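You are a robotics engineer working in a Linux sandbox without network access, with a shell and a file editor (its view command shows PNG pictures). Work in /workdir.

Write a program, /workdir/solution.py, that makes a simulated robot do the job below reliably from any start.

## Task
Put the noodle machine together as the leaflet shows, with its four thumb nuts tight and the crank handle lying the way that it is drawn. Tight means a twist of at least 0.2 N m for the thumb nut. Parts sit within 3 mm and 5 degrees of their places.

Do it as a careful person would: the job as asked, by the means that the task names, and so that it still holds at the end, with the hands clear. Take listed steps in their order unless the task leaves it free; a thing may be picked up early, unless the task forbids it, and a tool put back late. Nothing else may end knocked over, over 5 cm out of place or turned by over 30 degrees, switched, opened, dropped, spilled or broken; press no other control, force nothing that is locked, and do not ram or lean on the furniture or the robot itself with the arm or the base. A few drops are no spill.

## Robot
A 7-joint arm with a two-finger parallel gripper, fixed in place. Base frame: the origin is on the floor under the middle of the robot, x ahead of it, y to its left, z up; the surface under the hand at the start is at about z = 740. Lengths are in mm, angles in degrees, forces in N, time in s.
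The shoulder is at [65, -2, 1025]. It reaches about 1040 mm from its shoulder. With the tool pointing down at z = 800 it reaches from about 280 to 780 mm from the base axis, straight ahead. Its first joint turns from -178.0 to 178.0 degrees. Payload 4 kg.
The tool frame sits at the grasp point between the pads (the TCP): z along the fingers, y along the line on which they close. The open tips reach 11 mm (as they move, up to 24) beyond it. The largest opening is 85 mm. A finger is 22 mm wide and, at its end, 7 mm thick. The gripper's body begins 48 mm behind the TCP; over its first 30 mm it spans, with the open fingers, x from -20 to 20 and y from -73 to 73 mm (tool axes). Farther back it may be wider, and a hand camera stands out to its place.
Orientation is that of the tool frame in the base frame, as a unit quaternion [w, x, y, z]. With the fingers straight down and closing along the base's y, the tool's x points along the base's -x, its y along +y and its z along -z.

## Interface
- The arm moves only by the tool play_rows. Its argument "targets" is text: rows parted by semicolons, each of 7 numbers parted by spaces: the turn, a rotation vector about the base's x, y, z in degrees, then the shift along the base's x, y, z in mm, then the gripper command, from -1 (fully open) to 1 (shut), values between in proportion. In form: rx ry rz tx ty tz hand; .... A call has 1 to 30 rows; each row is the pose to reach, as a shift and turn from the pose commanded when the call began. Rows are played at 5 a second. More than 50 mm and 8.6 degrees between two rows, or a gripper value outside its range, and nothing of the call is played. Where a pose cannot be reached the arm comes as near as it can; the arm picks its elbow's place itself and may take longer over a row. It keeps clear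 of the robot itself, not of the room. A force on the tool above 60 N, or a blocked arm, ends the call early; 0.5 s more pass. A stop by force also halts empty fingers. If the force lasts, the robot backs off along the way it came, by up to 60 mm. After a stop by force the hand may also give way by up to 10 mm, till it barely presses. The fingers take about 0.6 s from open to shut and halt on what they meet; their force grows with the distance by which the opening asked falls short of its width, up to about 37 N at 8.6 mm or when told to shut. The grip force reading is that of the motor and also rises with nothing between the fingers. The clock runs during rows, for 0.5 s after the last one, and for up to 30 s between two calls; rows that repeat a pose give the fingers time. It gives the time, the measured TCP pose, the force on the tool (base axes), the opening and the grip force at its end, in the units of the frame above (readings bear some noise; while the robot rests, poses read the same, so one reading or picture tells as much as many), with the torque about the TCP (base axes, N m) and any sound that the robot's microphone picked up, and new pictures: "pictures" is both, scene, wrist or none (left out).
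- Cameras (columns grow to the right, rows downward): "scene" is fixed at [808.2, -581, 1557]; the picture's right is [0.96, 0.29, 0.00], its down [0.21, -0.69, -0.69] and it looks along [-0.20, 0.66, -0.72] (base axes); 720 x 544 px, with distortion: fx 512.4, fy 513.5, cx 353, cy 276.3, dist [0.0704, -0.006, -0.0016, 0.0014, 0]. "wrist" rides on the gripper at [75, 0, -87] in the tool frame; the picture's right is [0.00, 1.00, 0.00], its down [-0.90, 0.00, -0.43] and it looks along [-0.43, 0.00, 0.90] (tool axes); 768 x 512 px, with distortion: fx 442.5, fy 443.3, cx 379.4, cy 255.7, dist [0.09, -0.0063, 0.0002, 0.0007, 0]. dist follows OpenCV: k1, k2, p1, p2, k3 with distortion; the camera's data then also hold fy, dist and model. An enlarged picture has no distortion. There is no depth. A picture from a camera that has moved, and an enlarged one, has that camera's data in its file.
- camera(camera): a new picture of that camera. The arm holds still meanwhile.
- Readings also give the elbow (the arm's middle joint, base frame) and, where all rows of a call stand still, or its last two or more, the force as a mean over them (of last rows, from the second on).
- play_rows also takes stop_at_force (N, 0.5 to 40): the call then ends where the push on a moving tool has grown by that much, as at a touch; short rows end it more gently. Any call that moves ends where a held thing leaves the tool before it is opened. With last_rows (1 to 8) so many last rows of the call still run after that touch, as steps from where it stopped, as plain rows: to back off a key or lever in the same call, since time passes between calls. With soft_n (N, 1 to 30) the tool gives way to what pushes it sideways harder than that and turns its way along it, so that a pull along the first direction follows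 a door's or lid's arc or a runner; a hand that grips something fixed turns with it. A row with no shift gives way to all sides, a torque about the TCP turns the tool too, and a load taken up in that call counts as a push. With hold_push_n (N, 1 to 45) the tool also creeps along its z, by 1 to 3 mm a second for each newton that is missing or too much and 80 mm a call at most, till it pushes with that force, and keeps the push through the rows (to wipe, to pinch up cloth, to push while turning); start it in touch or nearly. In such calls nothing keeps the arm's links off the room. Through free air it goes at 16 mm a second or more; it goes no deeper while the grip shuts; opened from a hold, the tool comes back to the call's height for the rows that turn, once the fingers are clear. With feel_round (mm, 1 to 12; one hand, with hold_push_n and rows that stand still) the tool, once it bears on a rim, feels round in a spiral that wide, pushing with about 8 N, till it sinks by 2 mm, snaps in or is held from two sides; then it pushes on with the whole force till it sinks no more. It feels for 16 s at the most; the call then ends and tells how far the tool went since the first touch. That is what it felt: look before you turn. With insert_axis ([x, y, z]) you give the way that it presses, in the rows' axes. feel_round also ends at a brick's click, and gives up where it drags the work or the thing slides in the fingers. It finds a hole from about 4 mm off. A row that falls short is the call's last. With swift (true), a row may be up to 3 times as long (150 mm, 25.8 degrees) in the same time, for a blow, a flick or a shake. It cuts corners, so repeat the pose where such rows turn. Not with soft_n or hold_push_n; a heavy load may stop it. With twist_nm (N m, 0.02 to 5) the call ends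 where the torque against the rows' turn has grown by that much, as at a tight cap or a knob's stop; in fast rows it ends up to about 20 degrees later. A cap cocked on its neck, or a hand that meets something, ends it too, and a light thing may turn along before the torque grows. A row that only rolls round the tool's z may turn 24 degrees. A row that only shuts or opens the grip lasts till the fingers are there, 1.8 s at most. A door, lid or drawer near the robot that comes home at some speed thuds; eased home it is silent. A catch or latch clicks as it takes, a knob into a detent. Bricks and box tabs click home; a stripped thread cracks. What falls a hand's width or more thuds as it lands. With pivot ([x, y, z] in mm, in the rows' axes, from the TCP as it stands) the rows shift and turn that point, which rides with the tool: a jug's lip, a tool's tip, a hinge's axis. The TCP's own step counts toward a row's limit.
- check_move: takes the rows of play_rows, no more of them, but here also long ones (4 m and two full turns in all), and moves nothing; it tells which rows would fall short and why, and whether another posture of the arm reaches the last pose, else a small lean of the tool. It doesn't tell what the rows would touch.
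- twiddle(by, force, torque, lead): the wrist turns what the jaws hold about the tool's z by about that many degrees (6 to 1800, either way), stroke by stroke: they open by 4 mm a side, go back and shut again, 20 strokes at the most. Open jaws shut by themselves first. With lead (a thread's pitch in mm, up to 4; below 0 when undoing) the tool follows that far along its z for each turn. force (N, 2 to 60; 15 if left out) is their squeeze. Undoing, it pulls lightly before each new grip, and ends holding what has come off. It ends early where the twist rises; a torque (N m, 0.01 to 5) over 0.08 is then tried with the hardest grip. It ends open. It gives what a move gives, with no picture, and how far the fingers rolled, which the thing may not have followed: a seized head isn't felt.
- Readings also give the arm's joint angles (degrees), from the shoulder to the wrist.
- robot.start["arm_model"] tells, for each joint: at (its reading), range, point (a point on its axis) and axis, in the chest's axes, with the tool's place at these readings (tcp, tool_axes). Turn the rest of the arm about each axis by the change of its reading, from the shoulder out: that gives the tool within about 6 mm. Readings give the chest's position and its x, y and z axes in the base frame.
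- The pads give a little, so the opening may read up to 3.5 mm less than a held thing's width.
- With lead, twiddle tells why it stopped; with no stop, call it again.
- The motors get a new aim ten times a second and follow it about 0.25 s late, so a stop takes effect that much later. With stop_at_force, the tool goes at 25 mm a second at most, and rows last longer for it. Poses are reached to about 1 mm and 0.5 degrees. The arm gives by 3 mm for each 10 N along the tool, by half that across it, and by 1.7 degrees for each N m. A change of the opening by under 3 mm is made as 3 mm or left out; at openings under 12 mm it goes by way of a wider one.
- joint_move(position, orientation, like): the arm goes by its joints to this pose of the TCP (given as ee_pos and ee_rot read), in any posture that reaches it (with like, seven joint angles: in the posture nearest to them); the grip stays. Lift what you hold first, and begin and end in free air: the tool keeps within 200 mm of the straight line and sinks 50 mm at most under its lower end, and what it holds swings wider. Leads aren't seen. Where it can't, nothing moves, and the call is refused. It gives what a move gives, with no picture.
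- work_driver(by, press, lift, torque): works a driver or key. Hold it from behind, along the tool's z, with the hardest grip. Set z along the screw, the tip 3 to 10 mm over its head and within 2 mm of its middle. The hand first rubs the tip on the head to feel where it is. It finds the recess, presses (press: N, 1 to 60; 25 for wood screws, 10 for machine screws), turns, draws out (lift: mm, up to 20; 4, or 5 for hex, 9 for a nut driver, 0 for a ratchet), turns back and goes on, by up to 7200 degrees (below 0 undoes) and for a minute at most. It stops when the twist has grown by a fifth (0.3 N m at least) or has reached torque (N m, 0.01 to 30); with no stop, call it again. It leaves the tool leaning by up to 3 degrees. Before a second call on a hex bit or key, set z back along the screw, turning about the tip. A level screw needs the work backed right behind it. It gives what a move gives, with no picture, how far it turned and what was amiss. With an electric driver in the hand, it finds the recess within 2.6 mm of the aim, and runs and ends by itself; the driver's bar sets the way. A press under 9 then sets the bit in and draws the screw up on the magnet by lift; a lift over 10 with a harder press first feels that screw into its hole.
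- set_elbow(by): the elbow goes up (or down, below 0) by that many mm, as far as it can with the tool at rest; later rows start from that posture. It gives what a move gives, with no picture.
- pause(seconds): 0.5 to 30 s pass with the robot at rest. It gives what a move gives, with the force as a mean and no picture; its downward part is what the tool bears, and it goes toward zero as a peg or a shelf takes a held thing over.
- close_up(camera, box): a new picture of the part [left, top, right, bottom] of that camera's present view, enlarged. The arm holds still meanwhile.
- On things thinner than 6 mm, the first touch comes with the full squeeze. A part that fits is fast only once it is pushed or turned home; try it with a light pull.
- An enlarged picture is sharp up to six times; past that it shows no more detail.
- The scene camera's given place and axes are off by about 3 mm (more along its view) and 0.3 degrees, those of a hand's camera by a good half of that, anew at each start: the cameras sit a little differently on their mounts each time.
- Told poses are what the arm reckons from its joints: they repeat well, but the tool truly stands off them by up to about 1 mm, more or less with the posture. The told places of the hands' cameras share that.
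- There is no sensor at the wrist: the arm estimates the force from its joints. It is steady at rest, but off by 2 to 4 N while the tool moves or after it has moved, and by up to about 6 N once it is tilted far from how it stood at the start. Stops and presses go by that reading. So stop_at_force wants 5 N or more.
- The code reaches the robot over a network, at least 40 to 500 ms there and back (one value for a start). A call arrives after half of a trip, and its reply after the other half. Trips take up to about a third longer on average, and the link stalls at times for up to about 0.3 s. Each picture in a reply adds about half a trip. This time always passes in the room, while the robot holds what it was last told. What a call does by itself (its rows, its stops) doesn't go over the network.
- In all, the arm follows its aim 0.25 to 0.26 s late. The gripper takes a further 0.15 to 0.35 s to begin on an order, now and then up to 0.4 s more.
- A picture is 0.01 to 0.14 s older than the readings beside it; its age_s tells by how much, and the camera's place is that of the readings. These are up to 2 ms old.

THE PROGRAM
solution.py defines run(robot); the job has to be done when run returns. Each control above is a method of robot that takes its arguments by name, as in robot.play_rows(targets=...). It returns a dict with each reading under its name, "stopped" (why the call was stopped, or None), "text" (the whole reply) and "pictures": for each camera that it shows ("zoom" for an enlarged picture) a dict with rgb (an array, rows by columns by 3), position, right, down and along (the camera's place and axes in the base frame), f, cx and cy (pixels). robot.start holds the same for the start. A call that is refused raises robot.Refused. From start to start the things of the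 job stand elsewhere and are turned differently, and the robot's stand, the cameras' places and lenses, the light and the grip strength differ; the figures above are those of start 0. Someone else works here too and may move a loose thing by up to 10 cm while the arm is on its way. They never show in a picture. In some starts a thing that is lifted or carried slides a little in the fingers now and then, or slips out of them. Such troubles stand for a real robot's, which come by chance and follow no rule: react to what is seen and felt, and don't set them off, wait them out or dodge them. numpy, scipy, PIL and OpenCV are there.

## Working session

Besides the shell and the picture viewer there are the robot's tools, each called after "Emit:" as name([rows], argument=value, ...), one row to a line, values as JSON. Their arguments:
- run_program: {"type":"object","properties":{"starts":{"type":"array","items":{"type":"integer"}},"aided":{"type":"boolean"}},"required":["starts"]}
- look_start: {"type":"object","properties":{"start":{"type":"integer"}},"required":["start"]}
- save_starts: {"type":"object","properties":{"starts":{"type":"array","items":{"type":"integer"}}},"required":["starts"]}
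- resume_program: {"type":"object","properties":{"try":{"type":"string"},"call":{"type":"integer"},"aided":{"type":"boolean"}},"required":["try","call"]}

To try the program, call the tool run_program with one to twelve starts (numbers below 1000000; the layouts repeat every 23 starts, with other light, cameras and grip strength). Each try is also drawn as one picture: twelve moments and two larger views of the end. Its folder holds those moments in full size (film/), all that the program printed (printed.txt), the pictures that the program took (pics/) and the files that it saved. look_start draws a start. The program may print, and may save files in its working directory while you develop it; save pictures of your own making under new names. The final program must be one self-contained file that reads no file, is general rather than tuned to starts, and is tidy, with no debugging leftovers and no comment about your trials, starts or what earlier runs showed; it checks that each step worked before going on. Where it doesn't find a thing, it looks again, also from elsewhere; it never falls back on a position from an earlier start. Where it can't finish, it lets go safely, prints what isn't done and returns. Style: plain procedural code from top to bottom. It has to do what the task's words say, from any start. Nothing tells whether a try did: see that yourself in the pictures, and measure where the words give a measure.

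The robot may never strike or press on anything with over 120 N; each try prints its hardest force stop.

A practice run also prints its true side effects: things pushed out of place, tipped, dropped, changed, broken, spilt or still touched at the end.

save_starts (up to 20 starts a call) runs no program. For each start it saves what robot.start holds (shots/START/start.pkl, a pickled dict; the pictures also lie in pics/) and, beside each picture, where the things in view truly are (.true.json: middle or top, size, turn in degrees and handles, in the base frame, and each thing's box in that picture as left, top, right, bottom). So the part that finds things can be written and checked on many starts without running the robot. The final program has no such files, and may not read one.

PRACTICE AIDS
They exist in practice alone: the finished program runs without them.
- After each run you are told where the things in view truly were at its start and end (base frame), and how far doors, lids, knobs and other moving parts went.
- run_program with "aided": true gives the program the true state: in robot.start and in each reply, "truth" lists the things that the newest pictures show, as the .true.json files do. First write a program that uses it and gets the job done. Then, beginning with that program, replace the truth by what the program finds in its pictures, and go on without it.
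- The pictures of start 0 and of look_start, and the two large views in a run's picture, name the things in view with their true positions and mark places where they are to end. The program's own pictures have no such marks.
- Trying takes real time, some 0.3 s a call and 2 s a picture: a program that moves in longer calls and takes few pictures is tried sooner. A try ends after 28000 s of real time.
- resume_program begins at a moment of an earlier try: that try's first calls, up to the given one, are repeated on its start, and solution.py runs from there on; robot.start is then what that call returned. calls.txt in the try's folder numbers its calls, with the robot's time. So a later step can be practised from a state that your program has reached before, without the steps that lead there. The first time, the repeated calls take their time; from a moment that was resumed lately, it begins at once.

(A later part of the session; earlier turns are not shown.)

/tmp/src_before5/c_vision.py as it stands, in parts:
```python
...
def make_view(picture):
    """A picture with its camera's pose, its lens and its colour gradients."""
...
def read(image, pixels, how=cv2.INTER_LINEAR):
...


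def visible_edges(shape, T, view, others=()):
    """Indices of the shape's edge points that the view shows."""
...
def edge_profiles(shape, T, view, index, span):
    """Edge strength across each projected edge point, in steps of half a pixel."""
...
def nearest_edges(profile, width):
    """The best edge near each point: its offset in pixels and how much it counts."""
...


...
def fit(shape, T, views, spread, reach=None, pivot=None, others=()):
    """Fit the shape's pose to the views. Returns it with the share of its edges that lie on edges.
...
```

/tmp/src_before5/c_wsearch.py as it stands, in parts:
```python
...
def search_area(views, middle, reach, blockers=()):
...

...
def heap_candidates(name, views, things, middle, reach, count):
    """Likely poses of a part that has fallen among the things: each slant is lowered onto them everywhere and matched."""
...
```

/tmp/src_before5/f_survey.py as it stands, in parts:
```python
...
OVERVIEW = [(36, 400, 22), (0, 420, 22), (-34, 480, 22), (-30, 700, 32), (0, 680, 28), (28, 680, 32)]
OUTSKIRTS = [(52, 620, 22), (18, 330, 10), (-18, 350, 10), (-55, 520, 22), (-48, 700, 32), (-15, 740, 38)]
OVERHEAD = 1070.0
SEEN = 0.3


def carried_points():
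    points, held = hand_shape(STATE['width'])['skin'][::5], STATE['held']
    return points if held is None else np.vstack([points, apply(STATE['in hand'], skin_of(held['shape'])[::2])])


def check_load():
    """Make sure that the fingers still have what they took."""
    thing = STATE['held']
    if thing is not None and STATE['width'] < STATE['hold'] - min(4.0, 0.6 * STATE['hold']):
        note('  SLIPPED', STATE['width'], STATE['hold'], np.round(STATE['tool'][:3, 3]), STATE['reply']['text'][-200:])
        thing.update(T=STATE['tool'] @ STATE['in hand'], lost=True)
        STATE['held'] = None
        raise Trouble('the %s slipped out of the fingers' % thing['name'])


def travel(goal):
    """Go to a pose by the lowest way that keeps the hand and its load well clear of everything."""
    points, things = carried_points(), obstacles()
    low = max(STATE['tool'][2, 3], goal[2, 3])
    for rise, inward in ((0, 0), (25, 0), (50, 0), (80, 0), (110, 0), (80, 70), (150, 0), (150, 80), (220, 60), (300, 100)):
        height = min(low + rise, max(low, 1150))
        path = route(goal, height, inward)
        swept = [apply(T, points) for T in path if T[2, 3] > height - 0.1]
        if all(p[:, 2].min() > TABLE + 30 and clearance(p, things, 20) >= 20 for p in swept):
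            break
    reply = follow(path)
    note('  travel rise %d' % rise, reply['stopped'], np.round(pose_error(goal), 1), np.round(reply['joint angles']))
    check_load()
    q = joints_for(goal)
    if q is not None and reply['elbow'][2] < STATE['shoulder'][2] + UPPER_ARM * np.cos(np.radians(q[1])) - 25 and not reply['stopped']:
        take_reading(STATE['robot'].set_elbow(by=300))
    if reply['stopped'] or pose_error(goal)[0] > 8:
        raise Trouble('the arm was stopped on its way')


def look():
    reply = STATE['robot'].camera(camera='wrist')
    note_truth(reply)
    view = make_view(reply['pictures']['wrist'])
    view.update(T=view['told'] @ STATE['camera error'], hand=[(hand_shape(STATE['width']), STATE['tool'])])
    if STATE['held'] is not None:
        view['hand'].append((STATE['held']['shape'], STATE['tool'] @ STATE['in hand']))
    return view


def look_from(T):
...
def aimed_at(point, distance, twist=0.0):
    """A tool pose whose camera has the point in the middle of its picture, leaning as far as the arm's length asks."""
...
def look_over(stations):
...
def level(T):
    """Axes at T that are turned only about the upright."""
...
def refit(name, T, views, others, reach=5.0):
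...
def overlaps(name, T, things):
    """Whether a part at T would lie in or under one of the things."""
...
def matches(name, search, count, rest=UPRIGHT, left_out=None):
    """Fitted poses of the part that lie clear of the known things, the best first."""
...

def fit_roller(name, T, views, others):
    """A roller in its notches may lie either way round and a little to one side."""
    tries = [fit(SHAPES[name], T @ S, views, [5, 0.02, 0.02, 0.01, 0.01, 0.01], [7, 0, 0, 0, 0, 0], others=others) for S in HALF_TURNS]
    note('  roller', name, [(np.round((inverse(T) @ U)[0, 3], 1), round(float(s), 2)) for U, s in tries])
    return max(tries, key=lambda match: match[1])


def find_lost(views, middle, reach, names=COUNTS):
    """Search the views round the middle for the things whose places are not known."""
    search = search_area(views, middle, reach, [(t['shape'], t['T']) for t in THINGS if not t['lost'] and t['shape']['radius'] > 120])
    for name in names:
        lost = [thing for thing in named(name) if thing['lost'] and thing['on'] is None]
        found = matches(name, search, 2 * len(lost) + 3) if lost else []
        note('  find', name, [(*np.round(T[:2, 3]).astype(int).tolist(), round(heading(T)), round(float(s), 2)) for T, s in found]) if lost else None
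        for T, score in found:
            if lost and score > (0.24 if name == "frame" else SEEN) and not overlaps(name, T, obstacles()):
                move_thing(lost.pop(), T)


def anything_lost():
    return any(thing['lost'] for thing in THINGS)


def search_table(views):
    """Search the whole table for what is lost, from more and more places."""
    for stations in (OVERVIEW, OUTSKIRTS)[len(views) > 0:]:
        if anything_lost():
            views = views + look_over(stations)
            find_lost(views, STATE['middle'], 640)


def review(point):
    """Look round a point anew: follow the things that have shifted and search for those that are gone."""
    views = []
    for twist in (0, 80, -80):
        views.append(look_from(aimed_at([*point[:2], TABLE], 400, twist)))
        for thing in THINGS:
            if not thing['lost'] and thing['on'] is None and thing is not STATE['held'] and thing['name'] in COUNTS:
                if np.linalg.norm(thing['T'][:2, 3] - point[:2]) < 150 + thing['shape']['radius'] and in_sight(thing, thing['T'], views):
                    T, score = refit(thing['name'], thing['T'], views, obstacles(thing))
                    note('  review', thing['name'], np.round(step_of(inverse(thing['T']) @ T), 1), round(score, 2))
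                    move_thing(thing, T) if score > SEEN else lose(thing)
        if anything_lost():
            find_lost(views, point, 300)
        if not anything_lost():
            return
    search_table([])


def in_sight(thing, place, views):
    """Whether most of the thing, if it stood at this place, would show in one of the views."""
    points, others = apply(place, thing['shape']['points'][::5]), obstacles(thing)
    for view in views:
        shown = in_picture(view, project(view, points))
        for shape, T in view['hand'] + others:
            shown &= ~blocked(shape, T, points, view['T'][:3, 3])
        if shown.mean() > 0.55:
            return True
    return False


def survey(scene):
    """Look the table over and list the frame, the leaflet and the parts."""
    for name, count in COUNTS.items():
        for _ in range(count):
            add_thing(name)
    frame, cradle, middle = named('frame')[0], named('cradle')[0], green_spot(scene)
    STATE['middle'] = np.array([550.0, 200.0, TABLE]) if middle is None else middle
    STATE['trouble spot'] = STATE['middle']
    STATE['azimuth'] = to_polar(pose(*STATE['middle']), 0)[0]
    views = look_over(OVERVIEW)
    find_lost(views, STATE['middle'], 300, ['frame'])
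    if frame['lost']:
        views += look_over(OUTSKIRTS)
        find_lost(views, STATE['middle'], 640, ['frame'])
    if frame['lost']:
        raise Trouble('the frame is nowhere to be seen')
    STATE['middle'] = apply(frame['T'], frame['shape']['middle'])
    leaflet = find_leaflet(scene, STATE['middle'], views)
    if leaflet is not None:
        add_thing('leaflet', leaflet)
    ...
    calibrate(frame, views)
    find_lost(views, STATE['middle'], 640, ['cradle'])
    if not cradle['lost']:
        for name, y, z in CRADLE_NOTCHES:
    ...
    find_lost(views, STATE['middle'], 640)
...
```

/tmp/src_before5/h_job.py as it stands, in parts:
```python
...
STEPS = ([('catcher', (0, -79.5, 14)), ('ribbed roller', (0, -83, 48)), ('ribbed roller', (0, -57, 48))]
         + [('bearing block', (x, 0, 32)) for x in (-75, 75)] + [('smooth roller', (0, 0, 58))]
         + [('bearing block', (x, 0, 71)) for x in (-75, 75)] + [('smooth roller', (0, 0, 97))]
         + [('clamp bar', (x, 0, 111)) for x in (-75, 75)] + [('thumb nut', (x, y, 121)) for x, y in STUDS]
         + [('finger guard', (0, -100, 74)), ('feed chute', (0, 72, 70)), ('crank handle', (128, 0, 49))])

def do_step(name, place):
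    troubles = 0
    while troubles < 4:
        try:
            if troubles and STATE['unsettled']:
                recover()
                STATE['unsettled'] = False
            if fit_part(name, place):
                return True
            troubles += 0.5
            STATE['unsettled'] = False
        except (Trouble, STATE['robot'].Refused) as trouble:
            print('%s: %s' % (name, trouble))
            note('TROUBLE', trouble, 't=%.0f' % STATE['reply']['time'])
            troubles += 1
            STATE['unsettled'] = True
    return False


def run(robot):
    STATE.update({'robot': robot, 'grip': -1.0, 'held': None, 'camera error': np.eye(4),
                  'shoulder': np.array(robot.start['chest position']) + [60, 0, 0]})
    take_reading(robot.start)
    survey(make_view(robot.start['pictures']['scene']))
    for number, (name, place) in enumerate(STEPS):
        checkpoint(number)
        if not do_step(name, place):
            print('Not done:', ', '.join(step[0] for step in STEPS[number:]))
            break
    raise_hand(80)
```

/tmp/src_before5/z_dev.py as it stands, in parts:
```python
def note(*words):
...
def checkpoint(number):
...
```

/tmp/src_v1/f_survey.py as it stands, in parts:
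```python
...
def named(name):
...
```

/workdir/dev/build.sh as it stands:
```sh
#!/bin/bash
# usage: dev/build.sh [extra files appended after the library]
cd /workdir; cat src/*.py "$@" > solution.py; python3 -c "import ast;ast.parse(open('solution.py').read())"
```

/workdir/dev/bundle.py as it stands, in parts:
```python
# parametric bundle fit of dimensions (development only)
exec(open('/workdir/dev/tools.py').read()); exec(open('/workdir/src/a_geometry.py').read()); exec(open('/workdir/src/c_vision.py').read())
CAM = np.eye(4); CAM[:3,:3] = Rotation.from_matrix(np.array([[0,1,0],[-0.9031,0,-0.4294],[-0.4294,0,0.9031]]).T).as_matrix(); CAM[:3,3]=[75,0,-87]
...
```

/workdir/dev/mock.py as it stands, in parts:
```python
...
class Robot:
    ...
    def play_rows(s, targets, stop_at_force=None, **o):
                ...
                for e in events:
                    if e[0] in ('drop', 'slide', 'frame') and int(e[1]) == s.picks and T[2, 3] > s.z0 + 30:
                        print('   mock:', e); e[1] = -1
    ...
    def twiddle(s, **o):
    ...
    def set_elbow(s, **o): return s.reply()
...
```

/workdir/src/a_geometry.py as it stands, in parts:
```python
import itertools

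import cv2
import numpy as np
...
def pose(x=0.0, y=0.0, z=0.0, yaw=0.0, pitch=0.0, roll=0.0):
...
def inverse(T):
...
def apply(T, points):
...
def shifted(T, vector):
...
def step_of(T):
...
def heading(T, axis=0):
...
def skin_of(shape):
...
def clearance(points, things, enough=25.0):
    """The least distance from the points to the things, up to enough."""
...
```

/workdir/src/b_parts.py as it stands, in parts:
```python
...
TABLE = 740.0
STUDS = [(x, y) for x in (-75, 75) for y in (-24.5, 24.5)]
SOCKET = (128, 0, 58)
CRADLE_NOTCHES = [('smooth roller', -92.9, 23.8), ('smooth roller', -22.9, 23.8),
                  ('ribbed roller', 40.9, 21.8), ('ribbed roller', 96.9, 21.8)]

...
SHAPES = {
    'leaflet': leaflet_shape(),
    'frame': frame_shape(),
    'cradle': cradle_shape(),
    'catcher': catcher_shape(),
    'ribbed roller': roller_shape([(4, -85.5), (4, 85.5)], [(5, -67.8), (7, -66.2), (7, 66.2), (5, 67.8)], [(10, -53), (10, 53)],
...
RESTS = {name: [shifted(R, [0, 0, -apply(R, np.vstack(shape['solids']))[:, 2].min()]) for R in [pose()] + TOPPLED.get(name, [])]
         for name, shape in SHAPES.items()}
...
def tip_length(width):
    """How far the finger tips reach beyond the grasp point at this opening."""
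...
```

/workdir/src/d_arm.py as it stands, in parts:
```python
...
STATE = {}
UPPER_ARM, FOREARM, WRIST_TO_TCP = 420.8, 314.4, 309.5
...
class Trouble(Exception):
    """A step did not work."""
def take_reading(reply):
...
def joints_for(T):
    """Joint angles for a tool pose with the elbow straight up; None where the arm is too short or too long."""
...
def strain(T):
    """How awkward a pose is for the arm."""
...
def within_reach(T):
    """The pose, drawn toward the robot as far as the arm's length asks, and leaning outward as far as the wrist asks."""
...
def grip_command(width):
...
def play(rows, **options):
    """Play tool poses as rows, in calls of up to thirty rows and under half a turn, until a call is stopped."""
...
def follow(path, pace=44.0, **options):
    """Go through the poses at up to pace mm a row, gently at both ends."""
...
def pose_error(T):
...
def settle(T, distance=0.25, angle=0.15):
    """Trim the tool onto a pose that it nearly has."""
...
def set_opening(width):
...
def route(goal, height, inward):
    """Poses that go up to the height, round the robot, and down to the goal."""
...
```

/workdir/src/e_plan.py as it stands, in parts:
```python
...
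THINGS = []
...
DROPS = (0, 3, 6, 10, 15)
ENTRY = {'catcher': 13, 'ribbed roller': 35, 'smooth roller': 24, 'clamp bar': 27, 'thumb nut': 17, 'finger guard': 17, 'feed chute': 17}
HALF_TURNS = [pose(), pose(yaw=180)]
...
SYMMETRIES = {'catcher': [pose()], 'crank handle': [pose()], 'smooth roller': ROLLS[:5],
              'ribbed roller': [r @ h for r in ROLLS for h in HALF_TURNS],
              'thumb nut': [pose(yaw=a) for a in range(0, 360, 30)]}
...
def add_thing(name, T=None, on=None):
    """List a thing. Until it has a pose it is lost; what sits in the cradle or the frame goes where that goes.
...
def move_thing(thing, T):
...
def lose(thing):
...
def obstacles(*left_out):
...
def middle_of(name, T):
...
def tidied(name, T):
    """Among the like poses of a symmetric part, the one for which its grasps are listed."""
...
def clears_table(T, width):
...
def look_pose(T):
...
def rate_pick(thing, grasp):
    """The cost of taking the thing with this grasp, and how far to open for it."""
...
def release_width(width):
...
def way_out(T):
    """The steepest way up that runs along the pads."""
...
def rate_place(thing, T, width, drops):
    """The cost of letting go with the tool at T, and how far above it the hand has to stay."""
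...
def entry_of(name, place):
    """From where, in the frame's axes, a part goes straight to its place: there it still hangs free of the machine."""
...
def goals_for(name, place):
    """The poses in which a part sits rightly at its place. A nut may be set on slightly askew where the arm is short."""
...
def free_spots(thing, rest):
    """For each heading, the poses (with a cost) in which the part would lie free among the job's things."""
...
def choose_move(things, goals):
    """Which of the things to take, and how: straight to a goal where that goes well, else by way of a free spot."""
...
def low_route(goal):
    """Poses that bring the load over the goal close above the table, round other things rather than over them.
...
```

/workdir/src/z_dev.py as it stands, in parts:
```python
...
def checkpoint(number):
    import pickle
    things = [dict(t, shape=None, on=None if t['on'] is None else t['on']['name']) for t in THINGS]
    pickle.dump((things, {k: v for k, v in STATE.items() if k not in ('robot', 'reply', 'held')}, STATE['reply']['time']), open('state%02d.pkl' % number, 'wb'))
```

```bash
cd /workdir && python3 - <<'E'
s = open('src/f_survey.py').read()
def cut(a, b):
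    i = s.index(a); j = s.index(b, i); return i, j
def rep(a, b, new):
    global s
    i, j = cut(a, b); s = s[:i] + new + s[j:]
rep("def carried_points", "def look():", '''def check_load():
    """Make sure that the fingers still have what they took."""
    thing = STATE['held']
    if thing is not None and STATE['width'] < STATE['hold'] - min(4.0, 0.6 * STATE['hold']):
        note('  SLIPPED', STATE['width'], STATE['hold'], np.round(STATE['tool'][:3, 3]), 't=%.1f' % STATE['reply']['time'], 'thud' in STATE['reply']['text'])
        thing.update(T=STATE['tool'] @ STATE['in hand'], lost=True)
        STATE['held'] = None
        raise Trouble('the %s slipped out of the fingers' % thing['name'])


def drive(path, pace):
    """Follow a path through free air, and keep the elbow up."""
    reply = follow(path, pace)
    note('  drive', reply['stopped'], np.round(pose_error(path[-1]), 1), np.round(reply['joint angles'])) if reply['stopped'] or pose_error(path[-1])[0] > 3 else None
    check_load()
    q = joints_for(path[-1])
    if q is not None and reply['elbow'][2] < STATE['shoulder'][2] + UPPER_ARM * np.cos(np.radians(q[1])) - 25 and not reply['stopped']:
        take_reading(STATE['robot'].set_elbow(by=300))
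        check_load()
    if reply['stopped'] or pose_error(path[-1])[0] > 8:
        raise Trouble('the arm was stopped on its way')


def travel(goal):
    """Take the empty hand to a pose by the lowest way that keeps it well clear of everything."""
    points, things = carried_points(), obstacles()
    low = max(STATE['tool'][2, 3], goal[2, 3])
    for rise, inward in ((0, 0), (25, 0), (50, 0), (80, 0), (110, 0), (80, 70), (150, 0), (150, 80), (220, 60), (300, 100)):
        height = min(low + rise, max(low, 1150))
        path = route(goal, height, inward)
        swept = [apply(T, points) for T in path if T[2, 3] > height - 0.1]
        if all(p[:, 2].min() > TABLE + 50 and clearance(p, things, 20) >= 20 for p in swept):
            break
    drive(path, 44.0)


def carry(goal):
    """Bring the load gently to a place straight above the goal."""
    drive(low_route(goal), 16.0)


''')
rep("def fit_roller", "def anything_lost", '''def fit_roller(name, T, views, others):
    """A roller in its notches may lie either way round and a little to one side."""
    tries = [fit(SHAPES[name], T @ S, views, IN_NOTCHES, [7, 0, 0, 0, 0, 0], others=others) for S in HALF_TURNS]
    note('  roller', name, [(np.round((inverse(T) @ U)[0, 3], 1), round(float(s), 2)) for U, s in tries])
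    return max(tries, key=lambda match: match[1])


def fit_freely(name, T, views, others):
    """Fit a part that may lie at any slant."""
    shape = SHAPES[name]
    angle = min(8.0, 400 / shape['radius'])
    T = fit(shape, T, views, [4, 4, 4, 2 * angle, 2 * angle, angle], [4, 4, 5, 0, 0, 0], pose(*middle_of(name, T)), others)[0]
    T, score = fit(shape, T, views, [4, 4, 4, angle, angle, angle], None, pose(*middle_of(name, T)), others)
    return shifted(T, [0, 0, max(0, TABLE - apply(T, skin_of(shape))[:, 2].min())]), score


def refit_thing(thing, views, reach):
    """A thing's pose fitted anew, with the freedom that its way of lying leaves it, and how well the views show it there."""
    name, T, others = thing['name'], thing['T'], obstacles(thing)
    if thing['askew']:
        T = fit_freely(name, T, views + thing['askew'], others)[0]
        return T, fit(thing['shape'], T, views, [0.5] * 6, others=others)[1]
    if thing['on'] is not None:
        return fit(thing['shape'], T, views, IN_NOTCHES, [2.5, 0, 0, 0, 0, 0], others=others)
    return refit(name, T, views, others, reach)


def least_score(name):
    """The share of its edges that a thing has to show; rollers mirror their surroundings and show few."""
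    return 0.15 if 'roller' in name else 0.24 if name == 'frame' else SEEN


def trust(name, T):
    """A find counts for less at a place where a closer look has already shown nothing."""
    return 0.7 ** sum(other == name and np.linalg.norm(middle_of(name, T) - place) < 15 for other, place in STATE['misses'])


def big_things():
    return [(t['shape'], t['T']) for t in THINGS if not t['lost'] and t['shape']['radius'] > 120]


def lost_things(*names):
    return [thing for thing in THINGS if thing['lost'] and thing['on'] is None and (not names or thing['name'] in names)]


def find_lost(views, middle, reach, *names):
    """Search the table round the middle for the things whose places are not known."""
    search = search_area(views, middle, reach, big_things())
    for name in dict.fromkeys(thing['name'] for thing in lost_things(*names)):
        lost = lost_things(name)
        rests = RESTS[name] if any(thing['fallen'] for thing in lost) else RESTS[name][:1]
        found = [(T, score * trust(name, T)) for rest in rests for T, score in matches(name, search, 2 * len(lost) + 3, rest)]
        note('  find', name, [(*np.round(T[:2, 3]).astype(int).tolist(), round(heading(T)), round(float(s), 2)) for T, s in sorted(found, key=lambda match: -match[1])[:6]])
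        for T, score in sorted(found, key=lambda match: -match[1]):
            if lost and score > max(0.24, least_score(name)) and not overlaps(name, T, obstacles()):
                lost[-1]['askew'] = []
                move_thing(lost.pop(), tidied(name, T))


def find_fallen(thing, views, point):
    """The likeliest place of a part that is gone from near the point: on the table, in a notch, or askew on other things."""
    name, things, frame, cradle = thing['name'], obstacles(), named('frame')[0], named('cradle')[0]
    search = search_area(views, point, 300, big_things())
    found = [(1.15 * score, T, None, []) for rest in RESTS[name] for T, score in matches(name, search, 5, rest)]
    for kind, y, z in CRADLE_NOTCHES:
        if kind == name and not overlaps(name, cradle['T'] @ pose(0, y, z), obstacles(cradle)):
            T, score = fit_roller(name, cradle['T'] @ pose(0, y, z), views, things)
            found.append((1.5 * score, T, cradle, []))
    if max([match[0] * trust(name, match[1]) for match in found], default=0) < 0.46:
        seats = [frame['T'] @ pose(*place) @ S for kind, place in STEPS if kind == name and not filled(place) for S in HALF_TURNS]
        for T in seats + heap_candidates(name, views, things, point, 150, 16):
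            T, score = fit_freely(name, T, views, things)
            found.append((score, T, None, views))
    note('  fallen', name, [(round(float(m[0]), 2), *np.round(middle_of(name, m[1])).astype(int).tolist(), round(m[1][2, 2], 1), 'notch' if m[2] else 'askew' if m[3] else 'table') for m in sorted(found, key=lambda m: -m[0])[:5]])
    return max([(match[0] * trust(name, match[1]), *match[1:]) for match in found], key=lambda match: match[0])


def filled(place):
    return any(thing['on'] is named('frame')[0] and thing.get('place') == place for thing in THINGS)


''')
rep("def anything_lost", "def in_sight", '''def search_table(views):
    """Search the whole table for what is lost, from more and more places."""
    for stations in (OVERVIEW, OUTSKIRTS)[len(views) > 0:]:
        if lost_things():
            views = views + look_over(stations)
            find_lost(views, STATE['middle'], 640)


def review(point):
    """Look round a point anew: follow the things that have shifted and search for those that are gone."""
    views = [look_from(aimed_at([*point[:2], TABLE + 20], 380, twist)) for twist in (0, 80, -80)]
    for thing in THINGS:
        if not thing['lost'] and thing['name'] != 'leaflet' and thing['on'] is not named('frame')[0]:
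            if np.linalg.norm(thing['T'][:2, 3] - point[:2]) < 150 + thing['shape']['radius'] and in_sight(thing, thing['T'], views):
                T, score = refit_thing(thing, views, 5.0)
                note('  review', thing['name'], np.round(step_of(inverse(thing['T']) @ T), 1), round(score, 2))
                move_thing(thing, T) if score > least_score(thing['name']) else lose(thing)
    find_lost(views, point, 300, 'frame', 'cradle')
    if lost_things('frame', 'cradle'):
        search_table([])
    guesses = []
    for thing in lost_things(*ENTRY, 'bearing block', 'crank handle'):
        score, T, on, askew = find_fallen(thing, views, point)
        thing.update(T=tidied(thing['name'], T), on=on if score > SEEN else None, askew=askew, fallen=True, lost=score <= SEEN)
        guesses += [thing] * bool(0.15 < score <= SEEN)
    search_table([])
    for thing in guesses:
        thing['lost'] = False


''')
rep("    views = look_over(OVERVIEW)\n", "    STATE['middle'] = apply(frame", '''    views = look_over(OVERVIEW)
    find_surely(frame, views, 300)
''')
i = s.index("    find_lost(views, STATE['middle'], 640, ['cradle'])")
s = s[:i] + '''    find_surely(cradle, views, 640)
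    for name, y, z in CRADLE_NOTCHES:
        add_thing(name, fit_roller(name, cradle['T'] @ pose(0, y, z), views, obstacles())[0], cradle)
    find_lost(views, STATE['middle'], 640)
    search_table(views)
    corners = np.vstack([apply(T, np.vstack(shape['solids'])) for shape, T in obstacles()])
    STATE['work area'] = ConvexHull(corners[corners[:, 2] < TABLE + 5, :2]).equations
'''
s = s.replace('''def survey(scene):''', '''def find_surely(thing, views, reach):
    """Find a thing without which the job can't begin."""
    find_lost(views, STATE['middle'], reach, thing['name'])
    if thing['lost']:
        views += look_over(OUTSKIRTS)
        find_lost(views, STATE['middle'], 640, thing['name'])
    if thing['lost']:
        raise Trouble('the %s is nowhere to be seen' % thing['name'])


def survey(scene):''')
s = s.replace("SEEN = 0.3\n", "SEEN = 0.3\nIN_NOTCHES = [5, 0.02, 0.02, 0.01, 0.01, 0.01]\n")
open('src/f_survey.py', 'w').write(s)
E
cat > src/g_handle.py <<'E'


# ---------------------------------------------------------------- taking and setting down


def feel_to(T, force=10.0):
    """Move gently to a pose; tells whether the hand met something on the way."""
    stopped = follow([T], 5.0, stop_at_force=force)['stopped']
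    check_load()
    return bool(stopped)


def raise_hand(height):
    free = shifted(STATE['tool'], 20 * way_out(STATE['tool']) * (STATE['held'] is None))
    rest = height - (free - STATE['tool'])[2, 3]
    follow([within_reach(shifted(free, [0, 0, h])) for h in np.linspace(0, rest, 5)], 25.0 if STATE['held'] is None else 10.0)
    check_load()


def give_up_on(thing, why):
    STATE['misses'].append((thing['name'], middle_of(thing['name'], thing['T'])))
    lose(thing)
    raise Trouble(why)


def sight(thing):
    """Make sure from close by that a loose thing lies where it is thought to, and refine its pose."""
    view, name, was = look(), thing['name'], thing['T']
    if thing['on'] is not None:
        cradle = thing['on']
        T, score = refit_thing(cradle, [view], 4.0)
        note('  cradle', np.round(step_of(inverse(cradle['T']) @ T), 1), round(score, 2))
        if score < SEEN:
            lose(cradle)
            raise Trouble('the cradle is not where it was')
        move_thing(cradle, T)
    T, score = refit_thing(thing, [view], 6.0)
    if thing['on'] is None and not thing['askew']:
        search = search_area([view], was[:3, 3], 60 + thing['shape']['radius'])
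        for rest in RESTS[name] if thing['fallen'] else RESTS[name][:1]:
            for U, rival in matches(name, search, 3, rest, thing)[:1]:
                note('  rival', np.round(middle_of(name, U) - middle_of(name, was), 1), np.round(U[2, :3], 1), round(rival, 2))
                if rival > (1.15 if U[2, :3] @ T[2, :3] > 0.9 else 1.0) * score and in_sight(thing, U, [view]):
                    T, score = U, rival
    note('  sight', name, np.round(step_of(inverse(was) @ T), 1), round(score, 2))
    if score < 0.85 * least_score(name):
        give_up_on(thing, 'the %s is not where it was' % name)
    move_thing(thing, tidied(name, T))


def mark_load(thing, grasp):
    """Learn where the gripped part's edges show while it still lies as it was seen; later pictures are held against these."""
    tool, shape = STATE['tool'], thing['shape']
    T = tool @ inverse(grasp['G']) if thing['askew'] else thing['T']
    view, others = look(), obstacles(thing)
    U, score = fit(shape, T, [view], [1, 1, 0.05, 0.02, 0.02, 0.5], [2.5, 2.5, 0, 0, 0, 0], level(shifted(T, tool[:3, 3] - T[:3, 3])), others)
    note('  gripped', np.round(step_of(inverse(tool) @ U @ grasp['G']), 1), round(score, 2))
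    T = U if score > 0.2 else tool @ inverse(grasp['G'])
    index = visible_edges(shape, T, view, others)
    marks = {key: shape[key][index] for key in ('points', 'tangent', 'n1', 'n2', 'length')}
    if len(index) > 5:
        profile = edge_profiles(shape, T, view, index, 6)
        offset, merit = nearest_edges(profile, 1.3)
        size = (profile['points'] - view['T'][:3, 3]) @ view['T'][:3, 2] / view['lens'][0]
        marks['points'] = apply(inverse(T), profile['points'] + (offset * size)[:, None] * profile['normal'] @ view['T'][:3, :2].T)
        marks = {key: values[merit > 0.2] for key, values in marks.items()}
    note('  marks', len(marks['points']), 'of', len(index))
    STATE.update({'held': thing, 'hold': STATE['width'], 'in hand': inverse(tool) @ T, 'as taken': inverse(tool) @ T,
                  'marks': dict(shape, **marks, sharp=np.ones(len(marks['points']), bool), radius=0)})
    thing.update(on=None, askew=[])


def take(thing, plan):
    """Look at a part from close by and grip it. Returns False where it turns out to need another grasp."""
    STATE['grip'] = -1.0
    for _ in range(3):
        travel(look_pose(thing['T'] @ plan['G']))
        sight(thing)
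        cost, opening = rate_pick(thing, plan)
        T = thing['T'] @ plan['G']
        if cost + strain(T) > 25:
            return False
        if pose_error(look_pose(T))[0] < 12 and pose_error(look_pose(T))[1] < 10:
            break
    set_opening(opening)
    follow([shifted(T, [0, 0, 45])], 20.0)
    met = feel_to(T)
    note('  down', met, np.round(step_of(inverse(T) @ STATE['tool']), 1))
    if met and pose_error(T)[0] > 2.5:
        give_up_on(thing, 'the fingers met something at the ' + thing['name'])
    settle(T)
    reply = set_opening(plan['width'] - 14 if plan['width'] > 27 else 0)
    note('  closed', reply['grip_width'], reply['gripper_force'], np.round(step_of(inverse(T) @ STATE['tool']), 1), reply['force'], 't=%.1f' % reply['time'])
    if not max(1.2, plan['width'] - 3.6) < STATE['width'] < plan['width'] + 2.5:
        set_opening(max(opening, STATE['width'] + 4))
        lose(thing)
        raise Trouble('the fingers missed the ' + thing['name'])
    mark_load(thing, plan)
    return True


def sight_load(view):
    """See how the part sits in the fingers: it may have slid down along the pads, or turned between them."""
    thing, tool = STATE['held'], STATE['tool']
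    pads = tool @ pose(z=tip_length(STATE['hold']) - 6)
    pads[:3, :3] = np.column_stack([np.cross(tool[:3, 1], way_out(tool)), tool[:3, 1], way_out(tool)])
    turning = 1.0 if thing['name'] == 'finger guard' else 0.15
    tries = [fit(STATE['marks'], tool @ STATE['in hand'], [dict(view, hand=[])], [0.15 * k, 0.15, 0.4 * k, turning, 0.4 * k, turning], reach, pads)
             for k, reach in ((1, None), (3, [6, 0, 14, 0, 24, 0]))]
    T, score = tries[1] if tries[1][1] > 1.25 * tries[0][1] else tries[0]
    note('  load', [(np.round(step_of(inverse(pads) @ U @ inverse(tool @ STATE['as taken']) @ pads), 1), round(float(s), 2)) for U, s in tries])
    if score > 0.2:
        STATE['in hand'], view['hand'] = inverse(tool) @ T, view['hand'][:1] + [(thing['shape'], T)]


def sight_frame(view):
    frame = named('frame')[0]
    T = shifted(frame['T'], [0, 0, TABLE - frame['T'][2, 3]])
    T, score = fit(frame['shape'], T, [view], [1, 1, 0.25, 0.001, 0.001, 0.08], [4, 4, 0, 0, 0, 1.5], others=obstacles(frame))
    note('  frame', np.round(step_of(inverse(frame['T']) @ T), 2), round(score, 2))
    if score < 0.2:
        lose(frame)
        raise Trouble('the frame is not where it was')
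    move_thing(frame, T)


def line_up(seat, offset):
    """Hold the part at the offset from its seat (both in the frame's axes), as the camera sees the two."""
    frame = named('frame')[0]
    for _ in range(4):
        view = look()
        sight_load(view)
        sight_frame(view)
        T = frame['T'] @ shifted(seat, offset) @ inverse(STATE['in hand'])
        if joints_for(T) is None or pose_error(T)[1] > 12:
            raise Trouble('the %s has turned too far in the fingers' % STATE['held']['name'])
        off, turned = pose_error(T)
        if off > 5:
            settle(shifted(T, [0, 0, max(0, STATE['tool'][2, 3] - T[2, 3])]), 1.5, 1.0)
            if feel_to(T) and pose_error(T)[0] > 3:
                raise Trouble('something is in the way over the frame')
        settle(T)
        check_load()
        if off < 1.5 and turned < 1:
            break


def let_go():
    thing = STATE['held']
    thing.update(T=STATE['tool'] @ STATE['in hand'], lost=False)
    set_opening(release_width(STATE['hold']))
    STATE['held'] = None


def set_down(goal):
    """Stand the held part on the table."""
    thing = STATE['held']
    carry(goal @ inverse(STATE['in hand']))
    sight_load(look())
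    T = goal @ inverse(STATE['in hand'])
    if joints_for(T) is None or not clears_table(shifted(T, [0, 0, 4]), STATE['hold']):
        T = shifted(STATE['tool'], [0, 0, TABLE - apply(STATE['tool'], carried_points())[:, 2].min()])
    settle(shifted(T, [0, 0, max(10, STATE['tool'][2, 3] - T[2, 3])]), 1.5, 1.0)
    met = feel_to(shifted(T, [0, 0, -2]), 7.0)
    note('  set down', met, np.round(STATE['tool'][:3, 3] - T[:3, 3], 1))
    if STATE['tool'][2, 3] > T[2, 3] + 15:
        STATE['misses'].append(('room', middle_of(thing['name'], goal)))
        raise Trouble('something is in the way on the table')
    let_go()
    thing['T'] = goal
    raise_hand(50)


def put_aside():
    """Stand the held part on a free spot, upright if that can be done with this grip."""
    thing, G, options = STATE['held'], inverse(STATE['in hand']), []
    thing['T'] = STATE['tool'] @ STATE['in hand']
    for rank, rest in enumerate(rest @ S for rest in RESTS[thing['name']] for S in HALF_TURNS):
        for same_heading in free_spots(thing, rest) if (rest @ G)[2, 2] < -0.5 else []:
            options += [(cost + strain(T @ G) + 3 * bool(rank > 1) + 20 * (1 - trust('room', T, thing['name'])), T) for T, cost in same_heading[::5]]
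    options = sorted(options, key=lambda option: option[0])[:40]
    rated = [(cost + min(20, rate_place(thing, shifted(T @ G, [0, 0, 3]), STATE['hold'], DROPS[:1])[0]), T) for cost, T in options]
    if not rated:
        raise Trouble('there is no room to put the %s down' % thing['name'])
    set_down(min(rated, key=lambda option: option[0])[1])
    thing['fallen'] = True


# ---------------------------------------------------------------- fitting the parts


def insert(name, seat, entry, drop):
    """Bring the held part from its entry to its seat; where it catches, look again and feel for the way in."""
    frame, way = named('frame')[0], entry / np.linalg.norm(entry)
    slack = {'thumb nut': 9.0, 'crank handle': 3.0}.get(name, 4.0)
    for attempt in range(4):
        line_up(seat, entry)
        outward = frame['T'][:3, :3] @ way
        T = shifted(frame['T'] @ seat @ inverse(STATE['in hand']), drop * outward)
        met = feel_to(shifted(T, -1.5 * outward * (drop == 0)))
        note('  placed', met, np.round(frame['T'][:3, :3].T @ (STATE['tool'][:3, 3] - T[:3, 3]), 1), STATE['reply']['force'])
        if (STATE['tool'][:3, 3] - T[:3, 3]) @ outward > slack and (attempt > 0 or name == 'crank handle') and drop == 0:
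            play([STATE['tool']] * 5, hold_push_n=10, feel_round=4, insert_axis=list(-outward))
            check_load()
            note('  felt', np.round(frame['T'][:3, :3].T @ (STATE['tool'][:3, 3] - T[:3, 3]), 1), STATE['reply']['stopped'])
        left = (STATE['tool'][:3, 3] - T[:3, 3]) @ outward
        if left < slack:
            return
        follow([shifted(STATE['tool'], (np.linalg.norm(entry) - left - drop) * outward)], 8.0)
        check_load()
    raise Trouble('the %s does not go in' % name)


def turn_nut(seat, calls, **options):
    """Twiddle the nut on its stud until that stops, with the finger tips kept just over the bar. Tells why it stopped."""
    for _ in range(calls):
        reply = take_reading(STATE['robot'].twiddle(force=20, **options))
        note('  twiddle', np.round(STATE['tool'][:3, 3] - seat[:3, 3], 1), reply.get('fingers rolled'), reply['grip_width'], reply['stopped'])
        if reply['stopped']:
            return reply['stopped']
        STATE['grip'] = grip_command(36)
        feel_to(shifted(STATE['tool'], seat[:3, 3] - (4.5 + tip_length(25)) * STATE['tool'][:3, 2] - STATE['tool'][:3, 3]))
    return ''


def screw_down(nut, seat):
    """Turn a nut that sits on its stud until it is tight."""
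    STATE['held'] = None
    nut.update(T=seat, lost=False)
    ending = turn_nut(seat, 8, by=1800, torque=0.35, lead=1.0)
    set_opening(38)
    twist = re.search(r'at about ([\d.]+) N m', ending)
    return 'rose to the torque' in ending or bool(twist) and float(twist.group(1)) >= 0.27


def screw_off(nut, seat):
    """Take a nut that did not tighten off its stud again."""
    feel_to(shifted(STATE['tool'], seat[:3, 3] - (4.5 + tip_length(25)) * STATE['tool'][:3, 2] - STATE['tool'][:3, 3]))
    turn_nut(seat, 5, by=-1800, torque=0.6, lead=-1.0)
    if not 21 < STATE['width'] < 28:
        set_opening(38)
        lose(nut)
        raise Trouble('the thumb nut has left its stud')
    STATE['grip'] = 1.0
    nut['T'] = shifted(seat, STATE['tool'][:3, 3] + (4.5 + tip_length(25)) * STATE['tool'][:3, 2] - seat[:3, 3])
    mark_load(nut, {'G': inverse(nut['T']) @ STATE['tool']})
    if feel_to(shifted(STATE['tool'], [0, 0, 20]), 12.0):
        let_go()
    raise Trouble('the thumb nut does not tighten')


def misfit(name, T, place):
    """How far a pose is from a place in the frame, as a share of what may be allowed."""
    seat = named('frame')[0]['T'] @ pose(*place)
    axes = [0] if 'roller' in name else [2] if name == 'thumb nut' else [0, 2]
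    cosines = (seat[:3, axes] * T[:3, axes]).sum(0)
    cosines[0] = cosines[0] if name in SYMMETRIES and name != 'ribbed roller' else abs(cosines[0])
    off = apply(T, SOCKET_END) - apply(seat, SOCKET_END) if name == 'crank handle' else middle_of(name, T) - middle_of(name, seat)
    return max(np.linalg.norm(off) / 3.0, np.degrees(np.arccos(min(1.0, cosines.min()))) / (7.0 if name == 'crank handle' else 5.0))


def sits_rightly(thing, place):
    """See that the part which was let go sits at its place."""
    view = look()
    sight_frame(view)
    name, seat = thing['name'], thing['T']
    if name == 'crank handle':
        seat = seat @ pose(*SOCKET_END, roll=3.0) @ pose(*-SOCKET_END)
    T, score = fit(thing['shape'], seat, [view], [0.3, 0.3, 1, 0.3, 0.3, 0.3], [0, 0, 12, 0, 0, 0], level(seat), obstacles(thing))
    note('  check', np.round(step_of(inverse(level(seat)) @ T @ inverse(seat) @ level(seat)), 1), round(score, 2), 'misfit %.2f' % misfit(name, T, place))
    return score > 0.6 * least_score(name) and misfit(name, T, place) < 1


def fit_part(name, place):
    """Bring one more part of this kind to its place, or to a handier spot on the way there."""
    frame = named('frame')[0]
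    loose = [thing for thing in named(name) if thing['on'] is not frame and not thing['lost']]
    if frame['lost'] or not loose:
        raise Trouble('the %s is not to be found' % ('frame' if frame['lost'] else name))
    for thing in loose:
        if name != 'thumb nut' and misfit(name, thing['T'], place) < 1:
            thing.update(on=frame, place=place, askew=[])
            return
    thing, plan = choose_move(loose, goals_for(name, place))
    if plan is None:
        raise Trouble('there is no way to bring the %s to its place' % name)
    note('STEP', name, place, 'staging %s cost %.1f drop %d opening %d width %.1f' % tuple(plan[k] for k in ('staging', 'total', 'drop', 'opening', 'width')), 'lean %d' % np.degrees(np.arccos(-(thing['T'] @ plan['G'])[2, 2] * 0.99999)), np.round(thing['T'][:3, 3]), np.round(thing['T'][2, :3], 1), '->', np.round(plan['goal'][2, :3], 1), 't=%.0f' % STATE['reply']['time'])
    STATE['trouble spot'] = thing['T'][:3, 3]
    seat, entry = inverse(frame['T']) @ plan['goal'], entry_of(name, place)
    if not take(thing, plan):
        return
    if plan['staging']:
        set_down(plan['goal'])
        return
    carry(frame['T'] @ shifted(seat, entry + [0, 0, 15]) @ inverse(STATE['in hand']))
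    STATE['trouble spot'] = apply(frame['T'], place)
    insert(name, seat, entry, plan['drop'])
    if name != 'thumb nut':
        let_go()
    elif not screw_down(thing, frame['T'] @ pose(*place)):
        screw_off(thing, frame['T'] @ pose(*place))
    thing.update(T=frame['T'] @ (pose(*place) if name == 'thumb nut' else seat), on=frame, place=place)
    raise_hand(60)
    if not sits_rightly(thing, place):
        lose(thing)
        raise Trouble('the %s does not sit rightly' % name)


def recover():
    """After trouble: free the hand, and see how things now stand."""
    if STATE['held'] is not None:
        put_aside()
    else:
        raise_hand(60)
    STATE['grip'] = -1.0
    lost = [thing['T'][:3, 3] for thing in lost_things() if thing['T'] is not None]
    review(lost[0] if lost else STATE['trouble spot'])
E
python3 - <<'E'
def sub(path, old, new, count=1):
    s = open(path).read(); assert s.count(old) >= 1, (path, old); open(path, 'w').write(s.replace(old, new, count))
sub('/workdir/src/a_geometry.py', "import itertools\n", "import itertools\nimport re\n")
sub('/workdir/src/b_parts.py', "SOCKET = (128, 0, 58)\n", "SOCKET = (128, 0, 58)\nSOCKET_END = np.array([0, 0, 9.0])\n")
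sub('/workdir/src/g_handle.py', "20 * (1 - trust('room', T, thing['name']))", "20 * (1 - trust('room', middle_of(thing['name'], T), 50))")
sub('/workdir/src/f_survey.py', '''def trust(name, T):
    """A find counts for less at a place where a closer look has already shown nothing."""
    return 0.7 ** sum(other == name and np.linalg.norm(middle_of(name, T) - place) < 15 for other, place in STATE['misses'])''',
'''def trust(wanted, point, near=15):
    """A place counts for less each time that what was wanted there has turned out to be missing."""
    return 0.7 ** sum(missing == wanted and np.linalg.norm(point - place) < near for missing, place in STATE['misses'])''')
sub('/workdir/src/f_survey.py', "score * trust(name, T))", "score * trust(name, middle_of(name, T)))")
sub('/workdir/src/f_survey.py', "trust(name, match[1])", "trust(name, middle_of(name, match[1]))", 2)
s = open('/workdir/src/h_job.py').read()
s = s[:s.index('def do_step')] + '''def do_step(name, place):
    """Go on until the place is filled; after each trouble, first see how things stand."""
    unsettled = False
    for _ in range(12):
        try:
            if unsettled:
                recover()
                unsettled = False
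            fit_part(name, place)
            if filled(place):
                return True
        except (Trouble, STATE['robot'].Refused) as trouble:
            print('%s: %s' % (name, trouble))
            note('TROUBLE', trouble, 't=%.0f' % STATE['reply']['time'])
            unsettled = True
    return False


def run(robot):
    STATE.update({'robot': robot, 'grip': -1.0, 'held': None, 'camera error': np.eye(4), 'misses': [],
                  'shoulder': np.array(robot.start['chest position']) + [60, 0, 0]})
    take_reading(robot.start)
    survey(make_view(robot.start['pictures']['scene']))
    for number, (name, place) in enumerate(STEPS):
        checkpoint(number)
        if not do_step(name, place):
            print('Not done:', ', '.join(step[0] for step in STEPS[number:]))
            break
    raise_hand(80)
'''
open('/workdir/src/h_job.py', 'w').write(s)
sub('/workdir/src/z_dev.py', "things = [dict(t, shape=None,", "things = [dict(t, shape=None, askew=[],")
sub('/workdir/src/z_dev.py', "('robot', 'reply', 'held')", "('robot', 'reply', 'held', 'marks')")
E
dev/build.sh; export OMP_NUM_THREADS=1 OPENBLAS_NUM_THREADS=1; (timeout 550 python3 dev/mock.py 0 0 > /tmp/m0.txt 2>&1 &) ; timeout 550 python3 dev/mock.py 3 0 2>&1 | tail -20; tail /tmp/m0.txt
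```

```text
   mock: contact ['smooth roller'] guarded [391. 428. 846.]
mock 3 placed 18 of 18 143s
   mock: contact ['smooth roller'] guarded [577. 240. 846.]
mock 0 placed 18 of 18 140s
```

```bash
cd /workdir
export OMP_NUM_THREADS=1 OPENBLAS_NUM_THREADS=1; dev/build.sh; grep "low route\|STEP\|check\|TROUBLE" /tmp/mock0/log.txt | cut -c1-200 | head -70
```

```text
STEP catcher (0, -79.5, 14) staging False cost 0.3 drop 0 opening 24 width 4.8 lean 16 [824. -57. 740.] [0. 0. 1.] -> [ 0. -0.  1.] t=18
  low route: 31 steps, rise 0, heights [56, 73, 74, 95, 95, 95, 95, 75, 105, 138, 188]
  check [ 0.  -0.1  0.3  0.1  0.1  0.1] 0.67 misfit 0.11
STEP ribbed roller (0, -83, 48) staging False cost 0.0 drop 0 opening 44 width 24.4 lean 0 [388. 401. 762.] [-0. -0.  1.] -> [ 0. -0.  1.] t=34
  low route: 15 steps, rise 0, heights [124, 124, 124, 124, 124]
  check [ 0.   0.1  0.4 -0.  -0.1  0. ] 0.27 misfit 0.14
STEP ribbed roller (0, -57, 48) staging False cost 4.3 drop 10 opening 44 width 24.4 lean 0 [428. 439. 762.] [0. 0. 1.] -> [ 0.  -0.5  0.9] t=49
  low route: 22 steps, rise 0, heights [177, 177, 177, 177, 177, 177, 177, 177]
  check [ 0.   0.2  0.5 -0.   0.   0. ] 0.18 misfit 0.18
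STEP bearing block (-75, 0, 32) staging False cost 1.2 drop 0 opening 41 width 21.6 lean 0 [ 683. -116.  740.] [-0. -0.  1.] -> [-0.  0.  1.] t=66
  low route: 31 steps, rise 0, heights [66, 66, 66, 81, 81, 66, 91, 126, 126, 174, 199]
  check [-0.  -0.2  0.5  0.1 -0.  -0. ] 0.56 misfit 0.20
STEP bearing block (75, 0, 32) staging False cost 6.2 drop 15 opening 31 width 21.6 lean 0 [364. 197. 740.] [0. 0. 1.] -> [-0.  0.  1.] t=82
  low route: 24 steps, rise 0, heights [66, 81, 81, 66, 81, 80, 142, 199]
  check [-0.  -0.2  0.6  0.1 -0.   0. ] 0.52 misfit 0.22
STEP smooth roller (0, 0, 58) staging False cost 0.0 drop 0 opening 57 width 37.7 lean 0 [291. 309. 764.] [-0. -0.  1.] -> [ 0. -0.  1.] t=98
  low route: 19 steps, rise 0, heights [175, 175, 175, 175, 175, 175, 175]
  check [-0.   0.   0.3  0.  -0.1 -0. ] 0.63 misfit 0.12
STEP bearing block (-75, 0, 71) staging False cost 0.0 drop 0 opening 41 width 21.6 lean 0 [614. -15. 740.] [-0.  0.  1.] -> [-0.  0.  1.] t=113
  low route: 22 steps, rise 0, heights [52, 67, 67, 71, 102, 112, 164, 185]
  check [-0.  -0.1  0.1 -0.2  0.  -0.1] 0.47 misfit 0.05
STEP bearing block (75, 0, 71) staging False cost 0.0 drop 0 opening 41 width 21.6 lean 0 [733. 114. 740.] [-0. -0.  1.] -> [-0.  0.  1.] t=129
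  low route: 19 steps, rise 0, heights [52, 52, 52, 52, 85, 160, 185]
  check [-0.  -0.1 -0.  -0.2 -0.   0.1] 0.47 misfit 0.04
STEP smooth roller (0, 0, 97) staging False cost 0.0 drop 0 opening 57 width 37.7 lean 0 [342. 357. 764.] [-0.  0.  1.] -> [ 0. -0.  1.] t=144
  low route: 17 steps, rise 0, heights [174, 174, 174, 174, 174, 174]
  check [ 0.   0.   0.4  0.  -0.2 -0. ] 0.62 misfit 0.15
STEP clamp bar (-75, 0, 111) staging False cost 0.4 drop 0 opening 85 width 71.8 lean 8 [ 731. -183.  740.] [-0.  0.  1.] -> [-0.  0.  1.] t=159
  low route: 40 steps, rise 0, heights [44, 31, 31, 31, 46, 47, 47, 47, 46, 44, 31, 66, 141, 172]
  check [-0.  -0.1 -0.2 -0.  -0.2  0. ] 0.73 misfit 0.09
STEP clamp bar (75, 0, 111) staging False cost 0.6 drop 0 opening 85 width 71.8 lean 16 [ 794. -214.  740.] [-0.  0.  1.] -> [-0.  0.  1.] t=175
  low route: 28 steps, rise 0, heights [32, 32, 32, 32, 32, 32, 49, 83, 149, 173]
  check [-0.1 -0.   0.3  0.  -0.2 -0. ] 0.7 misfit 0.09
STEP thumb nut (-75, -24.5, 121) staging False cost 0.0 drop 0 opening 45 width 25.3 lean 0 [456. 109. 740.] [-0. -0.  1.] -> [-0. -0.  1.] t=191
  low route: 20 steps, rise 0, heights [51, 55, 54, 58, 66, 136, 181]
  check [ 0.2 -0.   0.3  0.1  0.1  0. ] 0.63 misfit 0.12
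STEP thumb nut (-75, 24.5, 121) staging False cost 0.0 drop 0 opening 45 width 25.3 lean 0 [533.  22. 740.] [-0. -0.  1.] -> [-0. -0.  1.] t=211
  low route: 30 steps, rise 0, heights [40, 40, 40, 55, 40, 40, 66, 66, 98, 173]
  check [ 0.2 -0.1  0.2  0.   0.   0. ] 0.61 misfit 0.09
STEP thumb nut (75, -24.5, 121) staging False cost 0.0 drop 0 opening 45 width 25.3 lean 0 [399. 144. 740.] [-0. -0.  1.] -> [-0. -0.  1.] t=232
  low route: 20 steps, rise 0, heights [40, 40, 40, 50, 61, 136, 181]
  check [ 0.1 -0.1  0.3  0.1  0.  -0. ] 0.64 misfit 0.12
STEP thumb nut (75, 24.5, 121) staging False cost 0.8 drop 0 opening 45 width 25.3 lean 0 [240. 258. 740.] [-0.  0.  1.] -> [ 0. -0.  1.] t=252
  low route: 39 steps, rise 0, heights [42, 40, 44, 40, 44, 40, 40, 43, 43, 45, 58, 133, 172]
  check [-0.   0.2  0.2 -0.1 -0.  -0. ] 0.44 misfit 0.10
STEP finger guard (0, -100, 74) staging False cost 0.3 drop 0 opening 37 width 17.6 lean 16 [607. 511. 740.] [ 0. -0.  1.] -> [ 0. -0.  1.] t=274
  low route: 38 steps, rise 0, heights [47, 49, 53, 54, 54, 57, 57, 81, 79, 72, 49, 102, 138]
  check [ 0.2 -0.   0.5  0.1  0.   0. ] 0.71 misfit 0.17
STEP feed chute (0, 72, 70) staging False cost 2.9 drop 0 opening 24 width 4.0 lean 24 [881.  42. 740.] [-0. -0.  1.] -> [-0.  0.  1.] t=290
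  low route: 23 steps, rise 0, heights [44, 44, 57, 89, 114, 114, 126, 180]
  check [ 0.2 -0.2  0.3  0.2  0.1  0. ] 0.6 misfit 0.13
STEP crank handle (128, 0, 49) staging False cost 0.4 drop 0 opening 27 width 7.9 lean 16 [704.  71. 740.] [0. 0. 1.] -> [ 0. -0.  1.] t=306
  low route: 5 steps, rise 0, heights [41, 111]
  check [ 0.   0.1  2.3 -0.7 -0.1 -0.2] 0.55 misfit 0.79
```

```bash
cd /workdir && export OMP_NUM_THREADS=1 OPENBLAS_NUM_THREADS=1; sed -i 's/T\[2, 3\] > s.z0 + 30/T[2, 3] > s.z0 + 9 and np.linalg.norm(T[:2, 3] - s.xy0) > (0 if e[0] == "slide" else 25)/; s/s.held, s.inhand, s.z0 = t, inverse(T) @ t\[.T.\], T\[2, 3\];/s.held, s.inhand, s.z0, s.xy0 = t, inverse(T) @ t["T"], T[2, 3], T[:2, 3];/' dev/mock.py
(timeout 570 python3 dev/mock.py 1 7 drop:4:90:0 drop:7:180:0 > /tmp/m1.txt 2>&1 &) ; timeout 570 python3 dev/mock.py 2 -9 drop:1:90:0 drop:4:180:0 slide:8:3:8 2>&1 | tail -20; sleep 5; tail /tmp/m1.txt; grep -h "STEP\|TROUBLE\|fallen\|SLIP" /tmp/mock1/log.txt /tmp/mock2/log.txt | cut -c1-220
```

```text
           ~~~~~~~^^^^^^^^^^^^^
  File "solution.py", line 1803, in do_step
    fit_part(name, place)
    ~~~~~~~~^^^^^^^^^^^^^
  File "solution.py", line 1759, in fit_part
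    set_down(plan['goal'])
    ~~~~~~~~^^^^^^^^^^^^^^
  File "solution.py", line 1624, in set_down
    carry(goal @ inverse(STATE['in hand']))
    ~~~~~^^^^^^^^^^^^^^^^^^^^^^^^^^^^^^^^^^
  File "solution.py", line 1203, in carry
    drive(low_route(goal), 16.0)
          ~~~~~~~~~^^^^^^
  File "solution.py", line 1128, in low_route
    heights.append(resting_height(ground, points @ R.T, 5.0, 60, 3) + 12)
                   ~~~~~~~~~~~~~~^^^^^^^^^^^^^^^^^^^^^^^^^^^^^^^^^^
  File "solution.py", line 216, in resting_height
    np.maximum(out, heights[margin + y:rows - margin + y:stride, margin + x:columns - margin + x:stride] - z, out=out)
    ~~~~~~~~~~^^^^^^^^^^^^^^^^^^^^^^^^^^^^^^^^^^^^^^^^^^^^^^^^^^^^^^^^^^^^^^^^^^^^^^^^^^^^^^^^^^^^^^^^^^^^^^^^^^^^^^^^
ValueError: operands could not be broadcast together with shapes (61,61) (0,61) (61,61) 
STEP catcher (0, -79.5, 14) staging False cost 0.3 drop 0 opening 24 width 4.8 lean 16 [822. -10. 740.] [0. 0. 1.] -> [ 0. -0.  1.] t=18
STEP ribbed roller (0, -83, 48) staging False cost 0.0 drop 0 opening 44 width 24.4 lean 0 [378. 454. 762.] [0. 0. 1.] -> [ 0. -0.  1.] t=34
STEP clamp bar (-75, 0, 111) staging False cost 0.0 drop 0 opening 39 width 19.8 lean 0 [670. -22. 740.] [ 0. -0.  1.] -> [-0.  0.  1.] t=18
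  SLIPPED 0.0 20.28 [670.   3. 778.] t=27.0 False
TROUBLE the clamp bar slipped out of the fingers t=27
  fallen clamp bar [(0.86, 691, 23, 750, np.float64(-0.0), 'table'), (0.86, 691, 23, 750, np.float64(0.0), 'table'), (0.39, 561, 207, 750, np.float64(0.0), 'table'), (0.39, 561, 207, 750, np.float64(-0.0), 'table'), (0.2
STEP clamp bar (-75, 0, 111) staging False cost 0.0 drop 0 opening 39 width 19.8 lean 0 [710. -82. 740.] [0. 0. 1.] -> [-0.  0.  1.] t=34
STEP clamp bar (75, 0, 111) staging True cost 1.7 drop 0 opening 85 width 71.8 lean 37 [693.  27. 750.] [-1. -0. -0.] -> [0. 0. 1.] t=50
```

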